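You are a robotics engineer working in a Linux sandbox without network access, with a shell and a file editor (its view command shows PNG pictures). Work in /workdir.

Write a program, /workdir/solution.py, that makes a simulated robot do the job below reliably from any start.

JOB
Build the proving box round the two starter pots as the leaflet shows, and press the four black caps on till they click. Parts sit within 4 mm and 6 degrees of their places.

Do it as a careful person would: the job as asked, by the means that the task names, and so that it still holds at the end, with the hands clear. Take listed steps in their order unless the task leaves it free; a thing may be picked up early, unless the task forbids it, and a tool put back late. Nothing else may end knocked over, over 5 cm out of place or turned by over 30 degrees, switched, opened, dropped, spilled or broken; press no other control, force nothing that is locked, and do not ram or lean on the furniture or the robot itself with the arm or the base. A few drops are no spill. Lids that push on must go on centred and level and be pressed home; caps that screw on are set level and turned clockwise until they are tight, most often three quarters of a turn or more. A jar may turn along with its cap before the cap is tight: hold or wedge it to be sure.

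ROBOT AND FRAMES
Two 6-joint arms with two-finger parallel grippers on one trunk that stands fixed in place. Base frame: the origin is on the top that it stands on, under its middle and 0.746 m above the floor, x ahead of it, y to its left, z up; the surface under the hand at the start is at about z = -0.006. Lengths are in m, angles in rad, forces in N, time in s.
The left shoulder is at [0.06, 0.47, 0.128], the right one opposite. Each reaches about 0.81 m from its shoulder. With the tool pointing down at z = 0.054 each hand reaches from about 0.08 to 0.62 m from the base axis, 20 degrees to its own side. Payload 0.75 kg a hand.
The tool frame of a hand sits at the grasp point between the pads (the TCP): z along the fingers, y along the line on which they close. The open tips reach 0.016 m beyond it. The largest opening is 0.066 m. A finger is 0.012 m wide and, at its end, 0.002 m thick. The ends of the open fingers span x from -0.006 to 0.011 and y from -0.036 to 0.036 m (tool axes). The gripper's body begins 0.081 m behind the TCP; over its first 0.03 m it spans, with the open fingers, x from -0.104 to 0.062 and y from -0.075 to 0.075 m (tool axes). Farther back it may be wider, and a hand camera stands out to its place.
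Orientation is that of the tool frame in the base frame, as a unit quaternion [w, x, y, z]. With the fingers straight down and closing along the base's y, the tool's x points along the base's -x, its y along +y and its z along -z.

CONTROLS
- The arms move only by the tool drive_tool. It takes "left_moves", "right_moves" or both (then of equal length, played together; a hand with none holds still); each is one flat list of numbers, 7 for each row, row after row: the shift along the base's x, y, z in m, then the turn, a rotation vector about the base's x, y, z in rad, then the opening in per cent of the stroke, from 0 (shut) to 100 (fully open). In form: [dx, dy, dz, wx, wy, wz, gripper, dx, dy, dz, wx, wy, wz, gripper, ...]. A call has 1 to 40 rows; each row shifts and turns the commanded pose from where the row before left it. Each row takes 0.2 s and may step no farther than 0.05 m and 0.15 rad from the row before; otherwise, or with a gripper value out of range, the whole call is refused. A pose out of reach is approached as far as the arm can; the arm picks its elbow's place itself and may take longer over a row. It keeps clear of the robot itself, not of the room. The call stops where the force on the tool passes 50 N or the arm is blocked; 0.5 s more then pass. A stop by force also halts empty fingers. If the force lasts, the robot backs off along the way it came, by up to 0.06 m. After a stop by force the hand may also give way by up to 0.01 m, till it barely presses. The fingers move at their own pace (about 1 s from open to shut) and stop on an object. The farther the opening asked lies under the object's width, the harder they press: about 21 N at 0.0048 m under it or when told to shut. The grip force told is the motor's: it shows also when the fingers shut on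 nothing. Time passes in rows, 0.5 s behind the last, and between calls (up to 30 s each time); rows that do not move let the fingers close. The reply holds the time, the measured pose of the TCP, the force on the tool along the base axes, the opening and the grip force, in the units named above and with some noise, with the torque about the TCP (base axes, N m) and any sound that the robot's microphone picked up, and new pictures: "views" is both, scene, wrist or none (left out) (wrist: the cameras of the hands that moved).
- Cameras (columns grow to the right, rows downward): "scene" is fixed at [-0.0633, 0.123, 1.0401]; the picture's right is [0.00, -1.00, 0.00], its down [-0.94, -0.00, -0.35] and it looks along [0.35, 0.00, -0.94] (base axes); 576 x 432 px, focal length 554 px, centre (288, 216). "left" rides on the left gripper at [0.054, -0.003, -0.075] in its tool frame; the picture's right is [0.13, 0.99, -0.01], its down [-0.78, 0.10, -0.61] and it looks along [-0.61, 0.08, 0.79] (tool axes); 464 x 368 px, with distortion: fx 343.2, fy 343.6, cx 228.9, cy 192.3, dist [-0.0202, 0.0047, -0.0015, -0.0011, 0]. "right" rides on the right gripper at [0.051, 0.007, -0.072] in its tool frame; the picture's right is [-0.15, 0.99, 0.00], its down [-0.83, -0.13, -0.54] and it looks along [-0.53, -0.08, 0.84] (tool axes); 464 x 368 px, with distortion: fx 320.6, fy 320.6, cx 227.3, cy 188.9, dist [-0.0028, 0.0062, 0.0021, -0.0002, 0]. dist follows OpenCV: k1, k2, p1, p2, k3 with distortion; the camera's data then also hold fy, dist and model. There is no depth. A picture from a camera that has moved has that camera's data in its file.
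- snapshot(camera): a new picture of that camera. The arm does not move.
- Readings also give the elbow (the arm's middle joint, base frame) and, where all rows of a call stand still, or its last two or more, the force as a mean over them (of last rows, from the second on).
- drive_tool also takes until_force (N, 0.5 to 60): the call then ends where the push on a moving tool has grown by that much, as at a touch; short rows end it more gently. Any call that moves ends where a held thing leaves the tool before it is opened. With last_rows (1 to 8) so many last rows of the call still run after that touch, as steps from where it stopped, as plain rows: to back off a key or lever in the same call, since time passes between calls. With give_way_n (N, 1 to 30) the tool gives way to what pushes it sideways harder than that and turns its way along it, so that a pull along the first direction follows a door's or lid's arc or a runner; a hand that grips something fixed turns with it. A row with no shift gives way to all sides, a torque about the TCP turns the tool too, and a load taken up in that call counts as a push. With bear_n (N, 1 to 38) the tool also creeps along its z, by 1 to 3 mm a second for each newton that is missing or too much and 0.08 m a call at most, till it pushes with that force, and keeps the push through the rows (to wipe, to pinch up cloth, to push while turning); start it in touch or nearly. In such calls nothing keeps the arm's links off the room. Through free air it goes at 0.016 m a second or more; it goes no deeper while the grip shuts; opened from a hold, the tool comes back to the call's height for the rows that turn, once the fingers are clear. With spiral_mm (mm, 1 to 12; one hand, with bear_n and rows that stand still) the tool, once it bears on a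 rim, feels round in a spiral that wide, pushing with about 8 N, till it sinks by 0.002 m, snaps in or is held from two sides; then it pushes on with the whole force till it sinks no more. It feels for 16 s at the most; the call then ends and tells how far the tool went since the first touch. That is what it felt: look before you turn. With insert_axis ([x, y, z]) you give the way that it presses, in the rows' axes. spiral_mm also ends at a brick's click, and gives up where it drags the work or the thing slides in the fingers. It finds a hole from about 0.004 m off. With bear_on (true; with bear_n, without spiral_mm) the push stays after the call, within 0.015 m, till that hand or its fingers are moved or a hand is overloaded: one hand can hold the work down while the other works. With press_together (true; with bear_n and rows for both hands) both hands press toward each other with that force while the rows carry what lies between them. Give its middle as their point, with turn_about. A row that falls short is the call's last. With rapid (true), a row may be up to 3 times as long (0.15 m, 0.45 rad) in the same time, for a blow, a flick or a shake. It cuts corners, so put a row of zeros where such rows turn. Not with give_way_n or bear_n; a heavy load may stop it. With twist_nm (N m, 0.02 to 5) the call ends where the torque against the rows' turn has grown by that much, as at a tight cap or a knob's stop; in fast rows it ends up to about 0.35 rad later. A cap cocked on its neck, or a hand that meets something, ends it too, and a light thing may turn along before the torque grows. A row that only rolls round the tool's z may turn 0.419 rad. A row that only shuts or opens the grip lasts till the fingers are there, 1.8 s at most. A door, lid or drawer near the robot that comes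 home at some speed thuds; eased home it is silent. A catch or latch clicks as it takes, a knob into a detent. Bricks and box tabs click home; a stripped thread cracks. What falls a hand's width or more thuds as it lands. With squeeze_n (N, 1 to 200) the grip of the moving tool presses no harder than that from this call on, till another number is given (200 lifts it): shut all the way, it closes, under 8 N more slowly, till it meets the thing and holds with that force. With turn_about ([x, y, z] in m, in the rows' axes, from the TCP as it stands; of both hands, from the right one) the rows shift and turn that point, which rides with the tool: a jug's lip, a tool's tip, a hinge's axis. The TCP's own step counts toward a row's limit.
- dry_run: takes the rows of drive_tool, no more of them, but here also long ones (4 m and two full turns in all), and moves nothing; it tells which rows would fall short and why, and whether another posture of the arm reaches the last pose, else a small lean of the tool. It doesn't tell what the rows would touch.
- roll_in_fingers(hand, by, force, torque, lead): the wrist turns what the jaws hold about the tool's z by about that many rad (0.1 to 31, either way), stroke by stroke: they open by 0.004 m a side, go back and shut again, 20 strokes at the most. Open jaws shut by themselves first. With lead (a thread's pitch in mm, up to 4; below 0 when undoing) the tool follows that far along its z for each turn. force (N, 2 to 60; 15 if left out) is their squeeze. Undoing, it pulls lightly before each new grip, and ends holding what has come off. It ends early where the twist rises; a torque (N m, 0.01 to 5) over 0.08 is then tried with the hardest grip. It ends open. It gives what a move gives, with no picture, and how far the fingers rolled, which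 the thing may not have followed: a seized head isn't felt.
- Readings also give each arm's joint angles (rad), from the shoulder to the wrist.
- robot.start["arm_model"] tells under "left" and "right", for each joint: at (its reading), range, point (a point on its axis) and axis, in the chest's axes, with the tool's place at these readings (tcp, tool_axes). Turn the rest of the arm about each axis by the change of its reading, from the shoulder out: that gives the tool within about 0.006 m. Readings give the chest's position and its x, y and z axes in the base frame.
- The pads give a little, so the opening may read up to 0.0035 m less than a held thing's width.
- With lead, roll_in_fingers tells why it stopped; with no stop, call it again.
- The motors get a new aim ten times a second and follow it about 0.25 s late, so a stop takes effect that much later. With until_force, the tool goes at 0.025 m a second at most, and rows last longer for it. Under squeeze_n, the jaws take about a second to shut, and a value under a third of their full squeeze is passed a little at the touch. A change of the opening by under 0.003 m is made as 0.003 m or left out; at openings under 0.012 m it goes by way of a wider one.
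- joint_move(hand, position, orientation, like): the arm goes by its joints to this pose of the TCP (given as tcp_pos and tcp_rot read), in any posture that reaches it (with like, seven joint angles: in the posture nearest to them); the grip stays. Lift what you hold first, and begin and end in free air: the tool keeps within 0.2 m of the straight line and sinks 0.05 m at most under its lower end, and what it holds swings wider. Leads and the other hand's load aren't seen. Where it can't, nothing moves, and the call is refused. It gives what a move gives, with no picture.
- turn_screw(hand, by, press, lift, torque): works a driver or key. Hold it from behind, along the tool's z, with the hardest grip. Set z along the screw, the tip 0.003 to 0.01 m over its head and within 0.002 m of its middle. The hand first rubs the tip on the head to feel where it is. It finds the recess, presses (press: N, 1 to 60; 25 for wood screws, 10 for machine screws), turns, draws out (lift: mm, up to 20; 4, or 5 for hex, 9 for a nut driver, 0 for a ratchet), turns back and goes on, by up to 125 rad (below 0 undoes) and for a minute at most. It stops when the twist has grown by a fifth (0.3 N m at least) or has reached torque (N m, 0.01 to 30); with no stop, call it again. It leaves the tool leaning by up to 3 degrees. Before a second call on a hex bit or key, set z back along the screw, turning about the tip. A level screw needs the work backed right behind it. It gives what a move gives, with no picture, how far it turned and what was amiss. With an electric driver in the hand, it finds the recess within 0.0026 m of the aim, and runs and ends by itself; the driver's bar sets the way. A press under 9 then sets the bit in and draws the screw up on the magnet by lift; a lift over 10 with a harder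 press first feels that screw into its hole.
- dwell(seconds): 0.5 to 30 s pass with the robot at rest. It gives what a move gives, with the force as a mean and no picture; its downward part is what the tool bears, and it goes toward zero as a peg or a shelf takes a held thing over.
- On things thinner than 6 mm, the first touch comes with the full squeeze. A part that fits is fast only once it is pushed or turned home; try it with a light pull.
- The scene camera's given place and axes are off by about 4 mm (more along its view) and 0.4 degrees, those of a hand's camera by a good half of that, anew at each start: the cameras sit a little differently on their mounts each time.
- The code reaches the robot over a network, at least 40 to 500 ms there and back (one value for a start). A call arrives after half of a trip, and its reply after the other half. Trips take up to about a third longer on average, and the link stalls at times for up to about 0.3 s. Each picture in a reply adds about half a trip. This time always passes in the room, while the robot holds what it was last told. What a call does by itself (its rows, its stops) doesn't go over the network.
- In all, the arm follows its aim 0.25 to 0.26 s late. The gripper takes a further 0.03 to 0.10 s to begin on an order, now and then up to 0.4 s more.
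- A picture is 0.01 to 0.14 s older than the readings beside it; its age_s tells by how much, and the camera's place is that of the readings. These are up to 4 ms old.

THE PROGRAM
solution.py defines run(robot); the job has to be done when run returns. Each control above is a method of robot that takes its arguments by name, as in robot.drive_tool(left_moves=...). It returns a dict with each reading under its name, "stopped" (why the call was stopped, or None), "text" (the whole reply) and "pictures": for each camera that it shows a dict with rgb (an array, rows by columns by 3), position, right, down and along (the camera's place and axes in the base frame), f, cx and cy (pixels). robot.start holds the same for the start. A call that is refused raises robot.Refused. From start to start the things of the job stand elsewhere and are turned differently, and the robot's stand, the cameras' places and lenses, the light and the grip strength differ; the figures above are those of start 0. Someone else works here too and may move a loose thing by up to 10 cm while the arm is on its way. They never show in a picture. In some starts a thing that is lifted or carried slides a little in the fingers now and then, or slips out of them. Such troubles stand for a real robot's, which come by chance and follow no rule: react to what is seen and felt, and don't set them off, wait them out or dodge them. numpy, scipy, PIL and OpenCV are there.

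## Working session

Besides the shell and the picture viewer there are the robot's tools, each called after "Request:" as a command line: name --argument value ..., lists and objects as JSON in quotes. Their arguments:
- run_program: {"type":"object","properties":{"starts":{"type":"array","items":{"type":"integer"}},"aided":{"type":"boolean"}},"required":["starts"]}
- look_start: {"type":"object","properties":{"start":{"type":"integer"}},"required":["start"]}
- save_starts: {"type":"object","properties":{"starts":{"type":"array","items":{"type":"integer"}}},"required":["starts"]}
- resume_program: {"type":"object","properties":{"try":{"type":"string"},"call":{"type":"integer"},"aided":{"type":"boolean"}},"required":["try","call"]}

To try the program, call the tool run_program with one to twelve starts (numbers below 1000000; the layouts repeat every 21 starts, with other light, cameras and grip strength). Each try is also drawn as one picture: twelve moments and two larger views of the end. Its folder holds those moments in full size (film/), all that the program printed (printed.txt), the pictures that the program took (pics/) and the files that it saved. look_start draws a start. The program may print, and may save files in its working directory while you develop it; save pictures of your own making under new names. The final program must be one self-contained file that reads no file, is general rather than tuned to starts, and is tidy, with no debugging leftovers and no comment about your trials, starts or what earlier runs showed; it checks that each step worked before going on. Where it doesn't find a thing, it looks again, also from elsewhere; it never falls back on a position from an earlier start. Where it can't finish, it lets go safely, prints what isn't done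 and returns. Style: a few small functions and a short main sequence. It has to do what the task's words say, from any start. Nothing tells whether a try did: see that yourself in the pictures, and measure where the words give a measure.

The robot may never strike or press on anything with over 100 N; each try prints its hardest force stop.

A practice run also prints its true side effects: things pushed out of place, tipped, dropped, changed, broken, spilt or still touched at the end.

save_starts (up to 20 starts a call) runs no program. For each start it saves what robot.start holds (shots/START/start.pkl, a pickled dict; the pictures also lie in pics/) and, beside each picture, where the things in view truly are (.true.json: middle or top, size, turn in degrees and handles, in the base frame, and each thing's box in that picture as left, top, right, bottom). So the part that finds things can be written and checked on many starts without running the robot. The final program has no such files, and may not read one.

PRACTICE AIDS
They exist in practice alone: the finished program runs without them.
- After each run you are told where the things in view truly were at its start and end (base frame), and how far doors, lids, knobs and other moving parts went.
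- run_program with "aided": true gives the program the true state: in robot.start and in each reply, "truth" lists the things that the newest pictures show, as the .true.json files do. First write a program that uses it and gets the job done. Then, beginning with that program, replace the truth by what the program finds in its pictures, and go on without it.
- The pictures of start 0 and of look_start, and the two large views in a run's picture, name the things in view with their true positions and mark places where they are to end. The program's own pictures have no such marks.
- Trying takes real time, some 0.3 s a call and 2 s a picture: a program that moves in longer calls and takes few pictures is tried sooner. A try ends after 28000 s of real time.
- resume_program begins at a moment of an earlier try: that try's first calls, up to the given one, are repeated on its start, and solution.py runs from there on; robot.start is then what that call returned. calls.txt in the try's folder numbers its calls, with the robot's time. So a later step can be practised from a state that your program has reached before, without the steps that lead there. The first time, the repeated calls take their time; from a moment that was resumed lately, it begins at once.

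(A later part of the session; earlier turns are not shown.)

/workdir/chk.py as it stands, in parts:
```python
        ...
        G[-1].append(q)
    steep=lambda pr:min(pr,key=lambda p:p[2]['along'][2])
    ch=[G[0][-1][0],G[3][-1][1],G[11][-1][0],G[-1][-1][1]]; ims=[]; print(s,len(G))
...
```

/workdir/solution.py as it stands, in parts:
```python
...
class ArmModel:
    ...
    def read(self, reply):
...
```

Request:
run_program --starts '[215,221,222,223,224,225,226,228,229,230]'

```text
start 215: the program ran to its end; ended at 1694 s after 736 calls; force stops 0; side effects: none; picture: runs/037_start215/film.png
truly, at the start (base frame, m): proving box base middle [0.349, 0.179, 0.01], turned -92.0 degrees; water dish middle [0.252, 0.551, 0.011], turned 90.0 degrees; pot shelf middle [0.351, 0.524, 0.028], turned -92.0 degrees; rye starter pot middle [0.253, 0.383, 0.034], turned -92.0 degrees; wheat starter pot middle [0.346, 0.38, 0.034], turned -92.0 degrees; corner post middle [0.298, -0.003, 0.069], turned -92.0 degrees; corner post middle [0.295, -0.071, 0.069], turned -2.0 degrees; corner post middle [0.293, -0.138, 0.069], turned -92.0 degrees; corner post middle [0.313, -0.188, 0.069], turned -172.0 degrees; window pane middle [0.423, -0.061, 0.051], turned -92.0 degrees; end panel middle [0.36, -0.024, 0.051], turned -92.0 degrees; window pane middle [0.483, -0.063, 0.051], turned -92.0 degrees; end panel middle [0.356, -0.148, 0.051], turned -92.0 degrees; proving box lid middle [0.462, 0.46, 0.02], turned -97.0 degrees; dial thermometer middle [0.417, -0.224, 0.019], turned 167.0 degrees; post cap middle [0.128, -0.159, 0.001], turned 168.0 degrees
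truly, at the end (base frame, m): proving box base middle [0.349, 0.179, 0.01], turned -92.0 degrees; corner post middle [0.302, 0.265, 0.073], turned -92.0 degrees; corner post middle [0.401, 0.262, 0.073], turned 178.0 degrees; window pane middle [0.299, 0.181, 0.071], turned -92.0 degrees; end panel middle [0.352, 0.263, 0.071], turned -1.0 degrees; proving box lid middle [0.349, 0.179, 0.137], turned -92.0 degrees; dial thermometer middle [0.379, 0.178, 0.114], turned -59.0 degrees; post cap middle [0.302, 0.265, 0.137], turned -63.0 degrees; post cap middle [0.401, 0.262, 0.137], turned -5.0 degrees; post cap middle [0.396, 0.094, 0.137], turned -26.0 degrees; post cap middle [0.296, 0.097, 0.137], turned 111.0 degrees; lid board middle [0.374, 0.463, -0.002], turned -92.0 degrees; furniture polish can middle [0.145, 0.222, 0.101], turned -162.0 degrees
A step has to be repeated: it is not where it was.
The box is built and its four caps are pressed on.

start 221: the program ran to its end; ended at 1951 s after 764 calls; force stops 0; side effects: none; picture: runs/037_start221/film.png
truly, at the start (base frame, m): proving box base middle [0.342, 0.145, 0.011], turned -91.0 degrees; water dish middle [0.206, 0.509, 0.012], turned -56.0 degrees; pot shelf middle [0.336, 0.492, 0.028], turned -91.0 degrees; rye starter pot middle [0.242, 0.344, 0.034], turned -91.0 degrees; wheat starter pot middle [0.334, 0.343, 0.034], turned -91.0 degrees; corner post middle [0.297, -0.041, 0.068], turned -91.0 degrees; corner post middle [0.296, -0.107, 0.068], turned -1.0 degrees; corner post middle [0.296, -0.172, 0.068], turned -91.0 degrees; corner post middle [0.295, -0.238, 0.068], turned 179.0 degrees; window pane middle [0.42, -0.095, 0.05], turned -91.0 degrees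; end panel middle [0.358, -0.06, 0.05], turned -91.0 degrees; window pane middle [0.478, -0.095, 0.05], turned -91.0 degrees; end panel middle [0.357, -0.181, 0.05], turned -91.0 degrees; proving box lid middle [0.447, 0.429, 0.021], turned 89.0 degrees; dial thermometer middle [0.115, -0.235, 0.021], turned -167.0 degrees; post cap middle [0.232, -0.04, 0.012], turned -91.0 degrees
truly, at the end (base frame, m): proving box base middle [0.342, 0.145, 0.011], turned -91.0 degrees; corner post middle [0.391, 0.227, 0.071], turned 179.0 degrees; corner post middle [0.293, 0.063, 0.071], turned -1.0 degrees; end panel middle [0.343, 0.227, 0.069], turned -1.0 degrees; window pane middle [0.294, 0.146, 0.069], turned -91.0 degrees; proving box lid middle [0.342, 0.145, 0.134], turned -91.0 degrees; dial thermometer middle [0.371, 0.145, 0.111], turned 152.0 degrees; post cap middle [0.391, 0.227, 0.134], turned -61.0 degrees; post cap middle [0.389, 0.062, 0.134], turned -110.0 degrees; post cap middle [0.293, 0.063, 0.134], turned 68.0 degrees; lid board middle [0.36, 0.43, -0.001], turned -91.0 degrees
The box is built and its four caps are pressed on.

start 222: the program ran to its end; ended at 1577 s after 711 calls; force stops 0; side effects: none; picture: runs/037_start222/film.png
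truly, at the start (base frame, m): proving box base middle [0.304, -0.087, 0.01], turned -76.0 degrees; water dish middle [0.098, 0.235, 0.01], turned 62.0 degrees; pot shelf middle [0.208, 0.247, 0.027], turned -76.0 degrees; rye starter pot middle [0.151, 0.077, 0.032], turned -76.0 degrees; wheat starter pot middle [0.245, 0.101, 0.032], turned -76.0 degrees; corner post middle [0.307, -0.278, 0.068], turned -76.0 degrees; corner post middle [0.324, -0.342, 0.068], turned 14.0 degrees; corner post middle [0.34, -0.406, 0.068], turned -76.0 degrees; corner post middle [0.357, -0.471, 0.068], turned -166.0 degrees; window pane middle [0.442, -0.298, 0.05], turned -76.0 degrees; end panel middle [0.372, -0.28, 0.05], turned -76.0 degrees; window pane middle [0.499, -0.283, 0.05], turned -76.0 degrees; end panel middle [0.402, -0.399, 0.05], turned -76.0 degrees; proving box lid middle [0.348, 0.205, 0.019], turned 103.0 degrees; dial thermometer middle [0.535, -0.463, 0.019], turned -80.0 degrees; post cap middle [0.244, -0.294, 0.011], turned -76.0 degrees
truly, at the end (base frame, m): proving box base middle [0.304, -0.087, 0.01], turned -76.0 degrees; corner post middle [0.277, -0.18, 0.072], turned 14.0 degrees; corner post middle [0.372, -0.156, 0.072], turned 104.0 degrees; corner post middle [0.236, -0.019, 0.072], turned -75.0 degrees; corner post middle [0.331, 0.006, 0.072], turned -166.0 degrees; end panel middle [0.284, -0.006, 0.07], turned -165.0 degrees; window pane middle [0.257, -0.099, 0.07], turned -76.0 degrees; end panel middle [0.324, -0.168, 0.07], turned 14.0 degrees; proving box lid middle [0.304, -0.087, 0.135], turned -76.0 degrees; dial thermometer middle [0.332, -0.08, 0.112], turned -131.0 degrees; post cap middle [0.372, -0.156, 0.135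], turned -41.0 degrees; post cap middle [0.331, 0.006, 0.135], turned -65.0 degrees; post cap middle [0.277, -0.18, 0.135], turned -126.0 degrees; post cap middle [0.236, -0.019, 0.135], turned 49.0 degrees; furniture polish can middle [0.404, 0.521, 0.101], turned 113.0 degrees; pane board middle [0.389, -0.36, 0.014], turned -76.0 degrees
The box is built and its four caps are pressed on.

start 223: the program ran to its end; ended at 1833 s after 762 calls; force stops 0; side effects: none; picture: runs/037_start223/film.png
truly, at the start (base frame, m): proving box base middle [0.348, -0.126, 0.011], turned -78.0 degrees; water dish middle [0.132, 0.179, 0.013], turned -43.0 degrees; pot shelf middle [0.265, 0.214, 0.03], turned -78.0 degrees; rye starter pot middle [0.205, 0.042, 0.035], turned -78.0 degrees; wheat starter pot middle [0.297, 0.061, 0.035], turned -78.0 degrees; corner post middle [0.342, -0.315, 0.07], turned -78.0 degrees; corner post middle [0.356, -0.381, 0.07], turned 12.0 degrees; corner post middle [0.37, -0.447, 0.07], turned -78.0 degrees; corner post middle [0.384, -0.513, 0.07], turned -168.0 degrees; window pane middle [0.478, -0.341, 0.052], turned -78.0 degrees; end panel middle [0.408, -0.32, 0.052], turned -78.0 degrees; window pane middle [0.536, -0.328, 0.052], turned -78.0 degrees; end panel middle [0.433, -0.442, 0.052], turned -78.0 degrees; proving box lid middle [0.401, 0.168, 0.022], turned 102.0 degrees; dial thermometer middle [0.573, -0.507, 0.01], turned 26.0 degrees; post cap middle [0.277, -0.329, 0.012], turned -78.0 degrees
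truly, at the end (base frame, m): proving box base middle [0.348, -0.126, 0.011], turned -78.0 degrees; pot shelf middle [0.347, -0.126, 0.049], turned 102.0 degrees; corner post middle [0.282, -0.053, 0.074], turned -78.0 degrees; corner post middle [0.317, -0.219, 0.074], turned 12.0 degrees; corner post middle [0.379, -0.033, 0.074], turned -168.0 degrees; corner post middle [0.414, -0.198, 0.074], turned 102.0 degrees; window pane middle [0.299, -0.136, 0.072], turned -78.0 degrees; end panel middle [0.366, -0.209, 0.072], turned -168.0 degrees; end panel middle [0.33, -0.043, 0.072], turned 12.0 degrees; proving box lid middle [0.348, -0.125, 0.138], turned -78.0 degrees; dial thermometer middle [0.377, -0.119, 0.115], turned -160.0 degrees; post cap middle [0.282, -0.053, 0.138], turned -112.0 degrees; post cap middle [0.317, -0.219, 0.138], turned 108.0 degrees; post cap middle [0.379, -0.033, 0.138], turned -70.0 degrees; post cap middle [0.414, -0.198, 0.138], turned -86.0 degrees; washing-up liquid middle [0.157, -0.643, 0.106], turned -155.0 degrees
The box is built and its four caps are pressed on.

start 224: the program ran to its end; ended at 1689 s after 698 calls; force stops 0; side effects: none; picture: runs/037_start224/film.png
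truly, at the start (base frame, m): proving box base middle [0.353, 0.132, 0.016], turned -100.0 degrees; water dish middle [0.283, 0.543, 0.016], turned 59.0 degrees; pot shelf middle [0.405, 0.476, 0.033], turned -100.0 degrees; rye starter pot middle [0.288, 0.342, 0.039], turned -100.0 degrees; wheat starter pot middle [0.378, 0.326, 0.039], turned -100.0 degrees; corner post middle [0.276, -0.038, 0.076], turned -100.0 degrees; corner post middle [0.264, -0.107, 0.076], turned -10.0 degrees; corner post middle [0.251, -0.175, 0.076], turned -100.0 degrees; corner post middle [0.26, -0.235, 0.076], turned 172.0 degrees; window pane middle [0.395, -0.116, 0.058], turned -100.0 degrees; end panel middle [0.336, -0.069, 0.058], turned -100.0 degrees; window pane middle [0.455, -0.127, 0.058], turned -100.0 degrees; end panel middle [0.313, -0.194, 0.058], turned -100.0 degrees; proving box lid middle [0.509, 0.393, 0.025], turned 80.0 degrees; dial thermometer middle [0.417, -0.222, 0.025], turned -83.0 degrees; post cap middle [0.209, -0.026, 0.017], turned -100.0 degrees
truly, at the end (base frame, m): proving box base middle [0.353, 0.132, 0.016], turned -100.0 degrees; pot shelf middle [0.354, 0.131, 0.054], turned -100.0 degrees; corner post middle [0.419, 0.208, 0.08], turned 170.0 degrees; corner post middle [0.318, 0.226, 0.08], turned -101.0 degrees; corner post middle [0.288, 0.055, 0.08], turned -11.0 degrees; end panel middle [0.369, 0.216, 0.078], turned -10.0 degrees; window pane middle [0.303, 0.141, 0.078], turned -100.0 degrees; proving box lid middle [0.354, 0.132, 0.146], turned -100.0 degrees; dial thermometer middle [0.383, 0.126, 0.123], turned 179.0 degrees; post cap middle [0.318, 0.226, 0.146], turned -43.0 degrees; post cap middle [0.288, 0.055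, 0.146], turned 100.0 degrees; post cap middle [0.388, 0.038, 0.146], turned 124.0 degrees; post cap middle [0.419, 0.208, 0.146], turned 30.0 degrees; lid board middle [0.418, 0.41, 0.003], turned -100.0 degrees; pane board middle [0.318, -0.152, 0.021], turned -100.0 degrees
The box is built and its four caps are pressed on.

start 225: the program ran to its end; ended at 2107 s after 808 calls; force stops 0; side effects: none; picture: runs/037_start225/film.png
truly, at the start (base frame, m): proving box base middle [0.343, 0.122, 0.014], turned -103.0 degrees; water dish middle [0.293, 0.527, 0.015], turned -90.0 degrees; pot shelf middle [0.414, 0.463, 0.031], turned -103.0 degrees; rye starter pot middle [0.293, 0.335, 0.037], turned -103.0 degrees; wheat starter pot middle [0.379, 0.315, 0.037], turned -103.0 degrees; corner post middle [0.258, -0.05, 0.071], turned -103.0 degrees; corner post middle [0.243, -0.114, 0.071], turned -13.0 degrees; corner post middle [0.228, -0.177, 0.071], turned -103.0 degrees; corner post middle [0.213, -0.241, 0.071], turned -12.0 degrees; window pane middle [0.366, -0.129, 0.053], turned -103.0 degrees; end panel middle [0.313, -0.082, 0.053], turned -103.0 degrees; window pane middle [0.422, -0.142, 0.053], turned -103.0 degrees; end panel middle [0.286, -0.199, 0.053], turned -103.0 degrees; proving box lid middle [0.505, 0.377, 0.024], turned 77.0 degrees; dial thermometer middle [0.418, -0.283, 0.023], turned -72.0 degrees; post cap middle [0.196, -0.035, 0.015], turned -103.0 degrees
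truly, at the end (base frame, m): proving box base middle [0.343, 0.122, 0.014], turned -103.0 degrees; corner post middle [0.315, 0.213, 0.074], turned -103.0 degrees; corner post middle [0.277, 0.054, 0.074], turned -14.0 degrees; corner post middle [0.371, 0.032, 0.074], turned 77.0 degrees; window pane middle [0.296, 0.133, 0.073], turned -103.0 degrees; end panel middle [0.324, 0.043, 0.073], turned -13.0 degrees; proving box lid middle [0.343, 0.122, 0.136], turned -103.0 degrees; dial thermometer middle [0.37, 0.115, 0.114], turned -172.0 degrees; post cap middle [0.315, 0.213, 0.136], turned -55.0 degrees; post cap middle [0.371, 0.032, 0.136], turned 179.0 degrees; post cap middle [0.409, 0.191, 0.136], turned -37.0 degrees; post cap middle [0.277, 0.054, 0.136], turned 84.0 degrees; lid board middle [0.423, 0.396, 0.002], turned -103.0 degrees; furniture polish can middle [0.472, 0.697, 0.105], turned -156.0 degrees; pane board middle [0.292, -0.159, 0.018], turned -103.0 degrees
The box is built and its four caps are pressed on.

start 226: the program ran to its end; ended at 2339 s after 828 calls; force stops 0; side effects: none; picture: runs/037_start226/film.png
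truly, at the start (base frame, m): proving box base middle [0.304, 0.109, 0.007], turned -104.0 degrees; water dish middle [0.197, 0.492, -0.002], turned 89.0 degrees; pot shelf middle [0.377, 0.442, 0.024], turned -104.0 degrees; rye starter pot middle [0.255, 0.333, 0.03], turned -104.0 degrees; wheat starter pot middle [0.344, 0.311, 0.03], turned -104.0 degrees; corner post middle [0.218, -0.063, 0.063], turned -104.0 degrees; corner post middle [0.203, -0.126, 0.063], turned -14.0 degrees; corner post middle [0.187, -0.189, 0.063], turned -104.0 degrees; corner post middle [0.171, -0.252, 0.063], turned 166.0 degrees; window pane middle [0.325, -0.142, 0.046], turned -104.0 degrees; end panel middle [0.273, -0.095, 0.046], turned -104.0 degrees; window pane middle [0.381, -0.156, 0.046], turned -104.0 degrees; end panel middle [0.244, -0.211, 0.046], turned -104.0 degrees; proving box lid middle [0.479, 0.367, 0.017], turned 77.0 degrees; dial thermometer middle [0.252, -0.303, 0.015], turned 112.0 degrees; post cap middle [0.156, -0.047, 0.008], turned -104.0 degrees
truly, at the end (base frame, m): proving box base middle [0.304, 0.109, 0.007], turned -104.0 degrees; water dish middle [0.304, 0.11, 0.027], turned 76.0 degrees; pot shelf middle [0.305, 0.108, 0.043], turned -104.0 degrees; rye starter pot middle [0.314, 0.143, 0.071], turned -105.0 degrees; wheat starter pot middle [0.297, 0.074, 0.071], turned -103.0 degrees; corner post middle [0.277, 0.2, 0.067], turned -104.0 degrees; corner post middle [0.238, 0.042, 0.067], turned -14.0 degrees; corner post middle [0.331, 0.019, 0.067], turned 76.0 degrees; window pane middle [0.258, 0.122, 0.065], turned 76.0 degrees; end panel middle [0.324, 0.189, 0.065], turned -14.0 degrees; end panel middle [0.284,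 0.031, 0.065], turned -13.0 degrees; proving box lid middle [0.305, 0.11, 0.129], turned -104.0 degrees; dial thermometer middle [0.333, 0.103, 0.107], turned -179.0 degrees; post cap middle [0.371, 0.177, 0.129], turned 5.0 degrees; post cap middle [0.277, 0.2, 0.129], turned -168.0 degrees; post cap middle [0.331, 0.019, 0.129], turned 139.0 degrees
A step has to be repeated: it slipped out of the fingers.
The box is built and its four caps are pressed on.

start 228: the program ran to its end; ended at 1780 s after 725 calls; force stops 0; side effects: none; picture: runs/037_start228/film.png
truly, at the start (base frame, m): proving box base middle [0.343, -0.005, 0.008], turned -84.0 degrees; water dish middle [0.15, 0.317, 0.006], turned -148.0 degrees; pot shelf middle [0.301, 0.34, 0.025], turned -84.0 degrees; rye starter pot middle [0.229, 0.18, 0.031], turned -84.0 degrees; wheat starter pot middle [0.316, 0.188, 0.031], turned -84.0 degrees; corner post middle [0.32, -0.196, 0.065], turned -84.0 degrees; corner post middle [0.326, -0.261, 0.065], turned 6.0 degrees; corner post middle [0.333, -0.326, 0.065], turned -84.0 degrees; corner post middle [0.339, -0.391, 0.065], turned -174.0 degrees; window pane middle [0.447, -0.235, 0.048], turned -84.0 degrees; end panel middle [0.382, -0.208, 0.048], turned -84.0 degrees; window pane middle [0.505, -0.229, 0.048], turned -84.0 degrees; end panel middle [0.394, -0.327, 0.048], turned -84.0 degrees; proving box lid middle [0.412, 0.288, 0.017], turned 96.0 degrees; dial thermometer middle [0.446, -0.42, 0.007], turned -44.0 degrees; post cap middle [0.256, -0.202, 0.009], turned -84.0 degrees
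truly, at the end (base frame, m): proving box base middle [0.343, -0.005, 0.008], turned -84.0 degrees; corner post middle [0.288, 0.071, 0.069], turned -84.0 degrees; corner post middle [0.304, -0.091, 0.069], turned 5.0 degrees; window pane middle [0.296, -0.009, 0.067], turned -84.0 degrees; proving box lid middle [0.344, -0.005, 0.131], turned -84.0 degrees; dial thermometer middle [0.372, -0.003, 0.109], turned 65.0 degrees; post cap middle [0.383, 0.081, 0.131], turned 138.0 degrees; post cap middle [0.399, -0.082, 0.131], turned -22.0 degrees; post cap middle [0.304, -0.091, 0.131], turned -110.0 degrees; post cap middle [0.288, 0.071, 0.131], turned 69.0 degrees; lid board middle [0.33, 0.28, -0.004], turned -84.0 degrees; pane board middle [0.384, -0.29, 0.013], turned -84.0 degrees; furniture polish can middle [0.594, -0.527, 0.099], turned -149.0 degrees
A step has to be repeated: it is not where it was.
The box is built and its four caps are pressed on.

start 229: the program ran to its end; ended at 1781 s after 751 calls; force stops 0; side effects: none; picture: runs/037_start229/film.png
truly, at the start (base frame, m): proving box base middle [0.341, 0.024, 0.013], turned -98.0 degrees; water dish middle [0.279, 0.394, 0.015], turned 90.0 degrees; pot shelf middle [0.379, 0.368, 0.031], turned -98.0 degrees; rye starter pot middle [0.264, 0.236, 0.036], turned -98.0 degrees; wheat starter pot middle [0.358, 0.222, 0.036], turned -98.0 degrees; corner post middle [0.272, -0.156, 0.069], turned -98.0 degrees; corner post middle [0.263, -0.22, 0.069], turned -8.0 degrees; corner post middle [0.254, -0.284, 0.069], turned -98.0 degrees; corner post middle [0.266, -0.341, 0.069], turned 180.0 degrees; window pane middle [0.386, -0.224, 0.052], turned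 -98.0 degrees; end panel middle [0.329, -0.183, 0.052], turned -98.0 degrees; window pane middle [0.442, -0.233, 0.052], turned -98.0 degrees; end panel middle [0.312, -0.3, 0.052], turned -98.0 degrees; proving box lid middle [0.481, 0.288, 0.023], turned -97.0 degrees; dial thermometer middle [0.44, -0.37, 0.022], turned 18.0 degrees; post cap middle [0.209, -0.147, 0.014], turned -98.0 degrees
truly, at the end (base frame, m): proving box base middle [0.341, 0.024, 0.013], turned -98.0 degrees; corner post middle [0.399, 0.097, 0.073], turned 172.0 degrees; corner post middle [0.305, 0.111, 0.073], turned -99.0 degrees; corner post middle [0.282, -0.05, 0.073], turned -8.0 degrees; window pane middle [0.293, 0.03, 0.071], turned -98.0 degrees; end panel middle [0.352, 0.104, 0.071], turned -9.0 degrees; proving box lid middle [0.341, 0.024, 0.134], turned -98.0 degrees; dial thermometer middle [0.368, 0.019, 0.113], turned -174.0 degrees; post cap middle [0.399, 0.097, 0.134], turned -45.0 degrees; post cap middle [0.305, 0.111, 0.134], turned 6.0 degrees; post cap middle [0.376, -0.064, 0.134], turned 107.0 degrees; post cap middle [0.282, -0.05, 0.134], turned 71.0 degrees; lid board middle [0.396, 0.304, 0.002], turned -98.0 degrees; pane board middle [0.314, -0.26, 0.017], turned -98.0 degrees
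The box is built and its four caps are pressed on.

start 230: the program ran to its end; ended at 1803 s after 739 calls; force stops 0; side effects: none; picture: runs/037_start230/film.png
truly, at the start (base frame, m): proving box base middle [0.372, 0.116, 0.011], turned -97.0 degrees; water dish middle [0.309, 0.481, 0.012], turned 55.0 degrees; pot shelf middle [0.404, 0.461, 0.029], turned -97.0 degrees; rye starter pot middle [0.288, 0.328, 0.035], turned -97.0 degrees; wheat starter pot middle [0.512, 0.214, 0.029], turned 154.0 degrees; corner post middle [0.305, -0.059, 0.071], turned -97.0 degrees; corner post middle [0.296, -0.127, 0.071], turned -7.0 degrees; corner post middle [0.288, -0.195, 0.071], turned -97.0 degrees; corner post middle [0.28, -0.262, 0.071], turned 77.0 degrees; window pane middle [0.426, -0.129, 0.052], turned -97.0 degrees; end panel middle [0.366, -0.086, 0.052], turned -97.0 degrees; window pane middle [0.486, -0.136, 0.052], turned -97.0 degrees; end panel middle [0.35, -0.21, 0.052], turned -97.0 degrees; proving box lid middle [0.514, 0.386, 0.021], turned 83.0 degrees; dial thermometer middle [0.417, -0.333, 0.01], turned 164.0 degrees; post cap middle [0.238, -0.051, 0.012], turned -97.0 degrees
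truly, at the end (base frame, m): proving box base middle [0.372, 0.116, 0.011], turned -97.0 degrees; pot shelf middle [0.372, 0.116, 0.049], turned -97.0 degrees; corner post middle [0.312, 0.038, 0.075], turned -8.0 degrees; window pane middle [0.322, 0.124, 0.073], turned -97.0 degrees; end panel middle [0.361, 0.032, 0.073], turned 173.0 degrees; proving box lid middle [0.373, 0.117, 0.139], turned -97.0 degrees; dial thermometer middle [0.402, 0.113, 0.116], turned 110.0 degrees; post cap middle [0.333, 0.208, 0.139], turned -48.0 degrees; post cap middle [0.433, 0.195, 0.139], turned -39.0 degrees; post cap middle [0.312, 0.038, 0.139], turned 106.0 degrees; post cap middle [0.411, 0.026, 0.139], turned 143.0 degrees; lid board middle [0.422, 0.397, -0.001], turned -97.0 degrees; pane board middle [0.352, -0.168, 0.016], turned -97.0 degrees
A step has to be repeated: it is not where it was.
The box is built and its four caps are pressed on.
```

```bash
cd /workdir; python3 - <<'E'
s=open('chk.py').read()
s=s.replace("    steep=lambda","    G=[g for g in G if len(g)>1]\n    steep=lambda")
open('chk.py','w').write(s)
E
python3 chk.py 036 217:0:0 213:0:0 | tr '\n' ';'; cp /tmp/o.png /tmp/o2.png; python3 chk.py 037 {215,221,222,223,224,225,226,228,229,230}:0:0 | tr '\n' ';' && python3 -c "
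import cv2,numpy as np; cv2.imwrite('/tmp/o3.png',np.vstack([cv2.imread('/tmp/o.png'),cv2.imread('/tmp/o2.png')]))"; cmp solution.py runs/037_start230/solution.py && echo same
```

```text
217 18;213 21;215 18;221 20;222 18;223 19;224 19;225 23;226 18;228 18;229 18;230 18;same
```

View /tmp/o3.png

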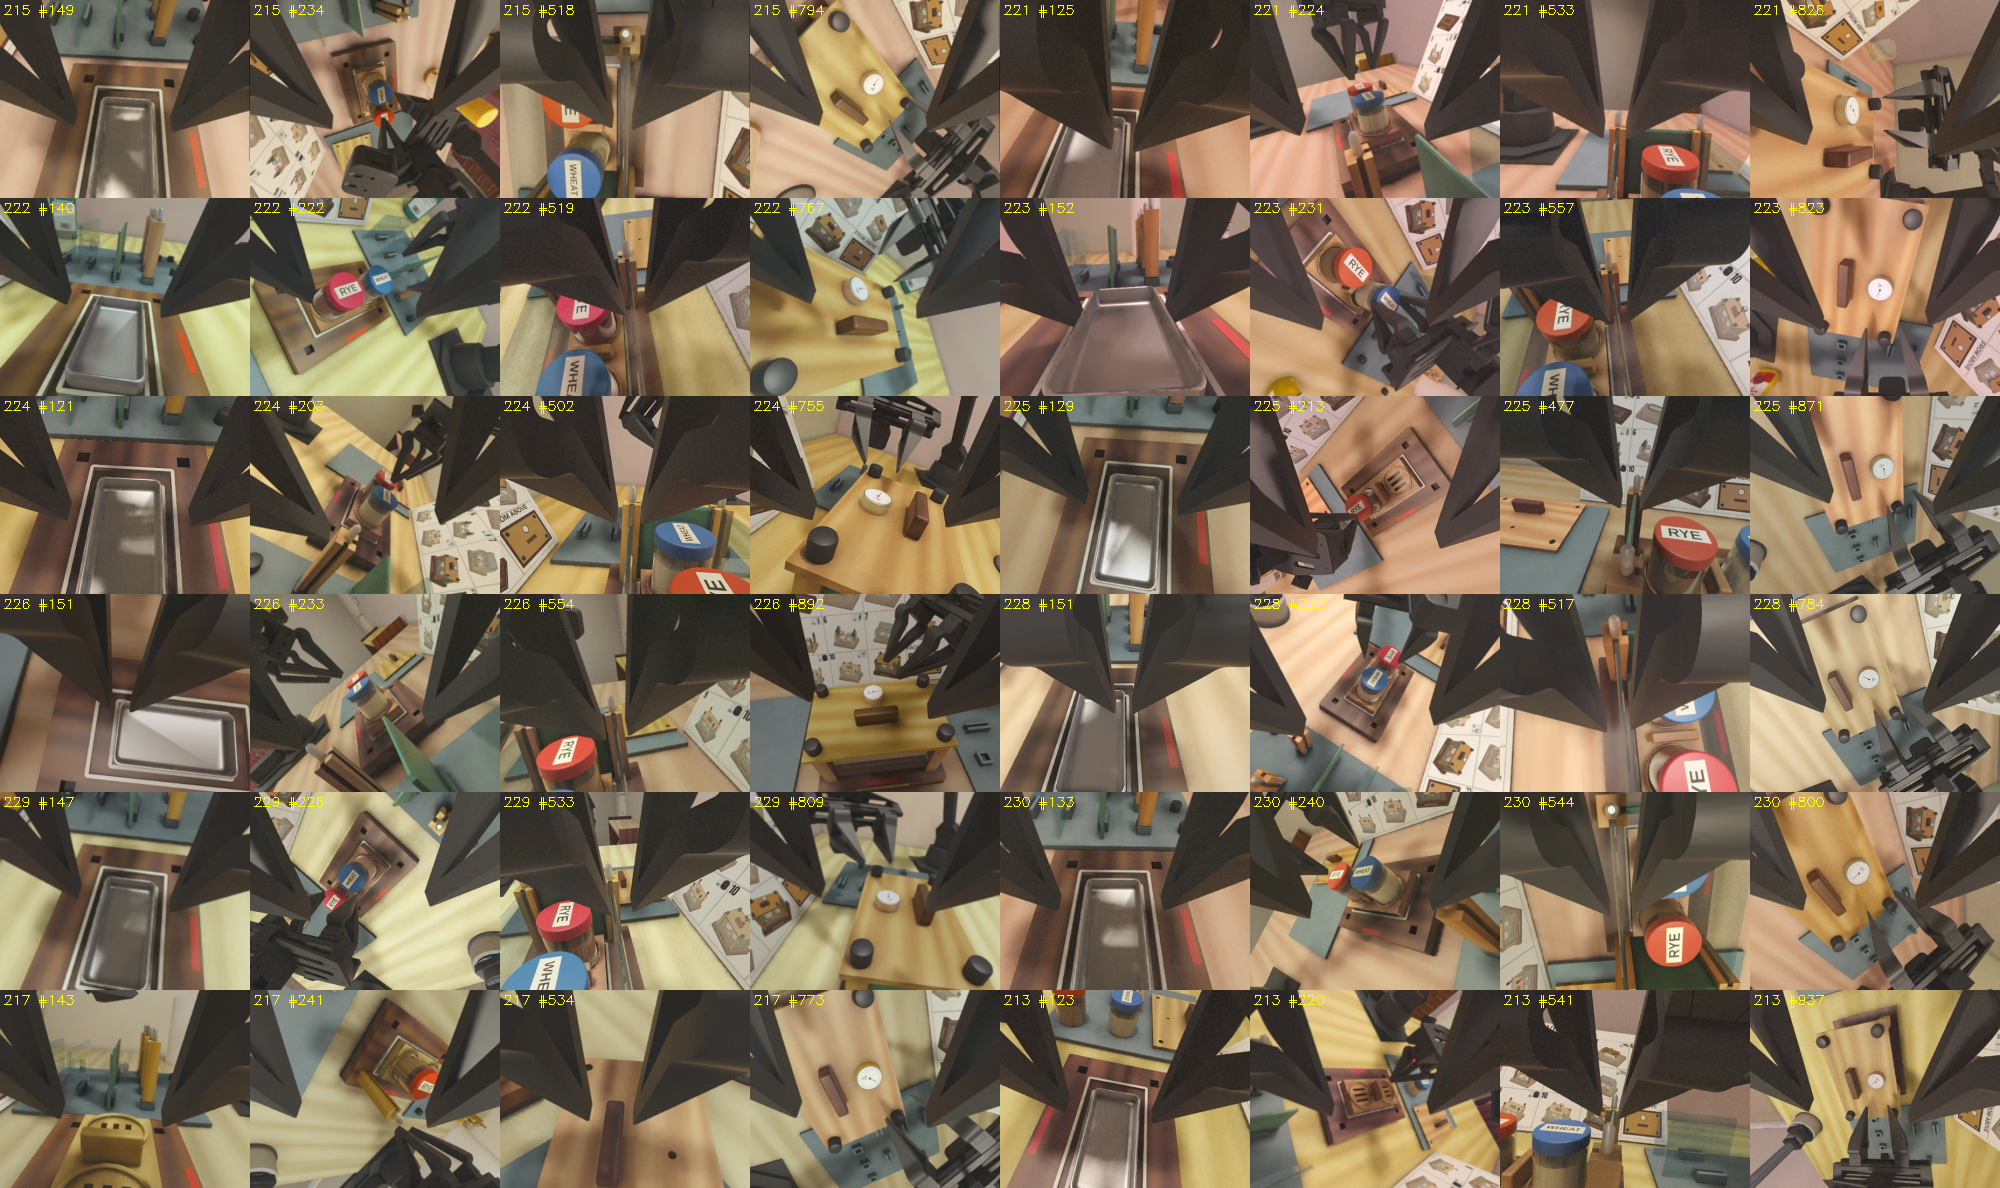

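```bash
cd /workdir && python3 - <<'E'
import glob,cv2,numpy as np
rows=[]
for r,a in (('036_start217',103),('037_start223',154)):
    P=sorted((int(f.split('/')[-1].split('_')[0]),f) for f in glob.glob(f'runs/{r}/pics/*.png')); ims=[]
    for n,f in [p for p in P if p[0]>=a][:6]:
        im=cv2.resize(cv2.imread(f)[::-1,::-1],(280,222)); cv2.putText(im,f'{r[-3:]} #{n}',(3,14),0,.45,(0,255,255),1); ims.append(im)
    rows.append(np.hstack(ims))
cv2.imwrite('/tmp/o4.png',np.vstack(rows))
E
```

```text
(no output)
```

View /tmp/o4.png

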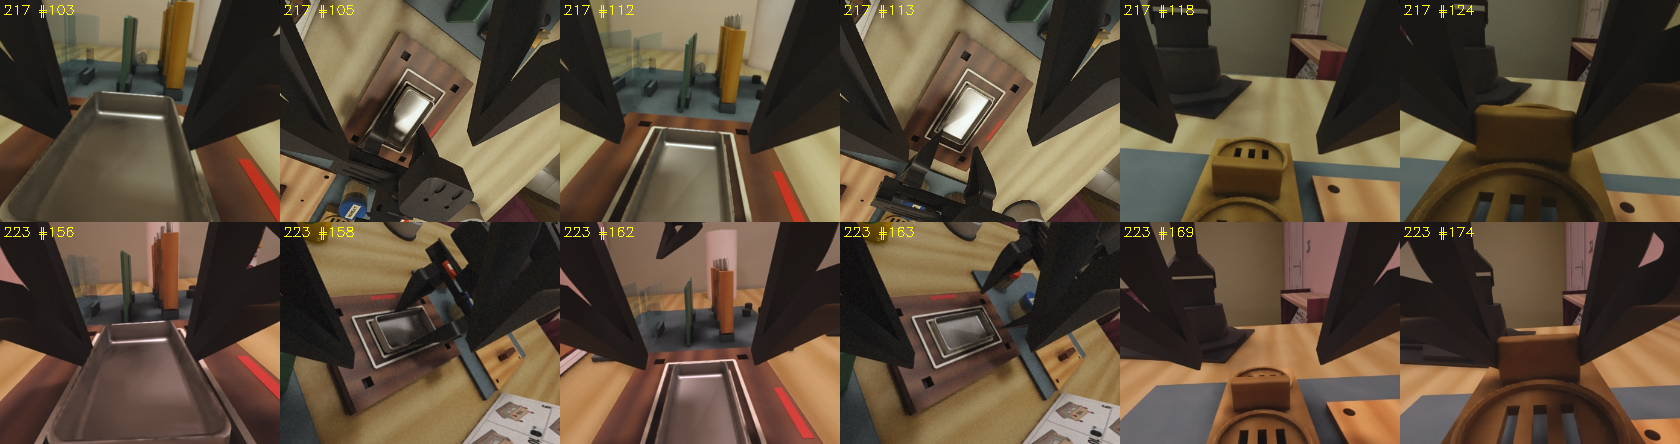

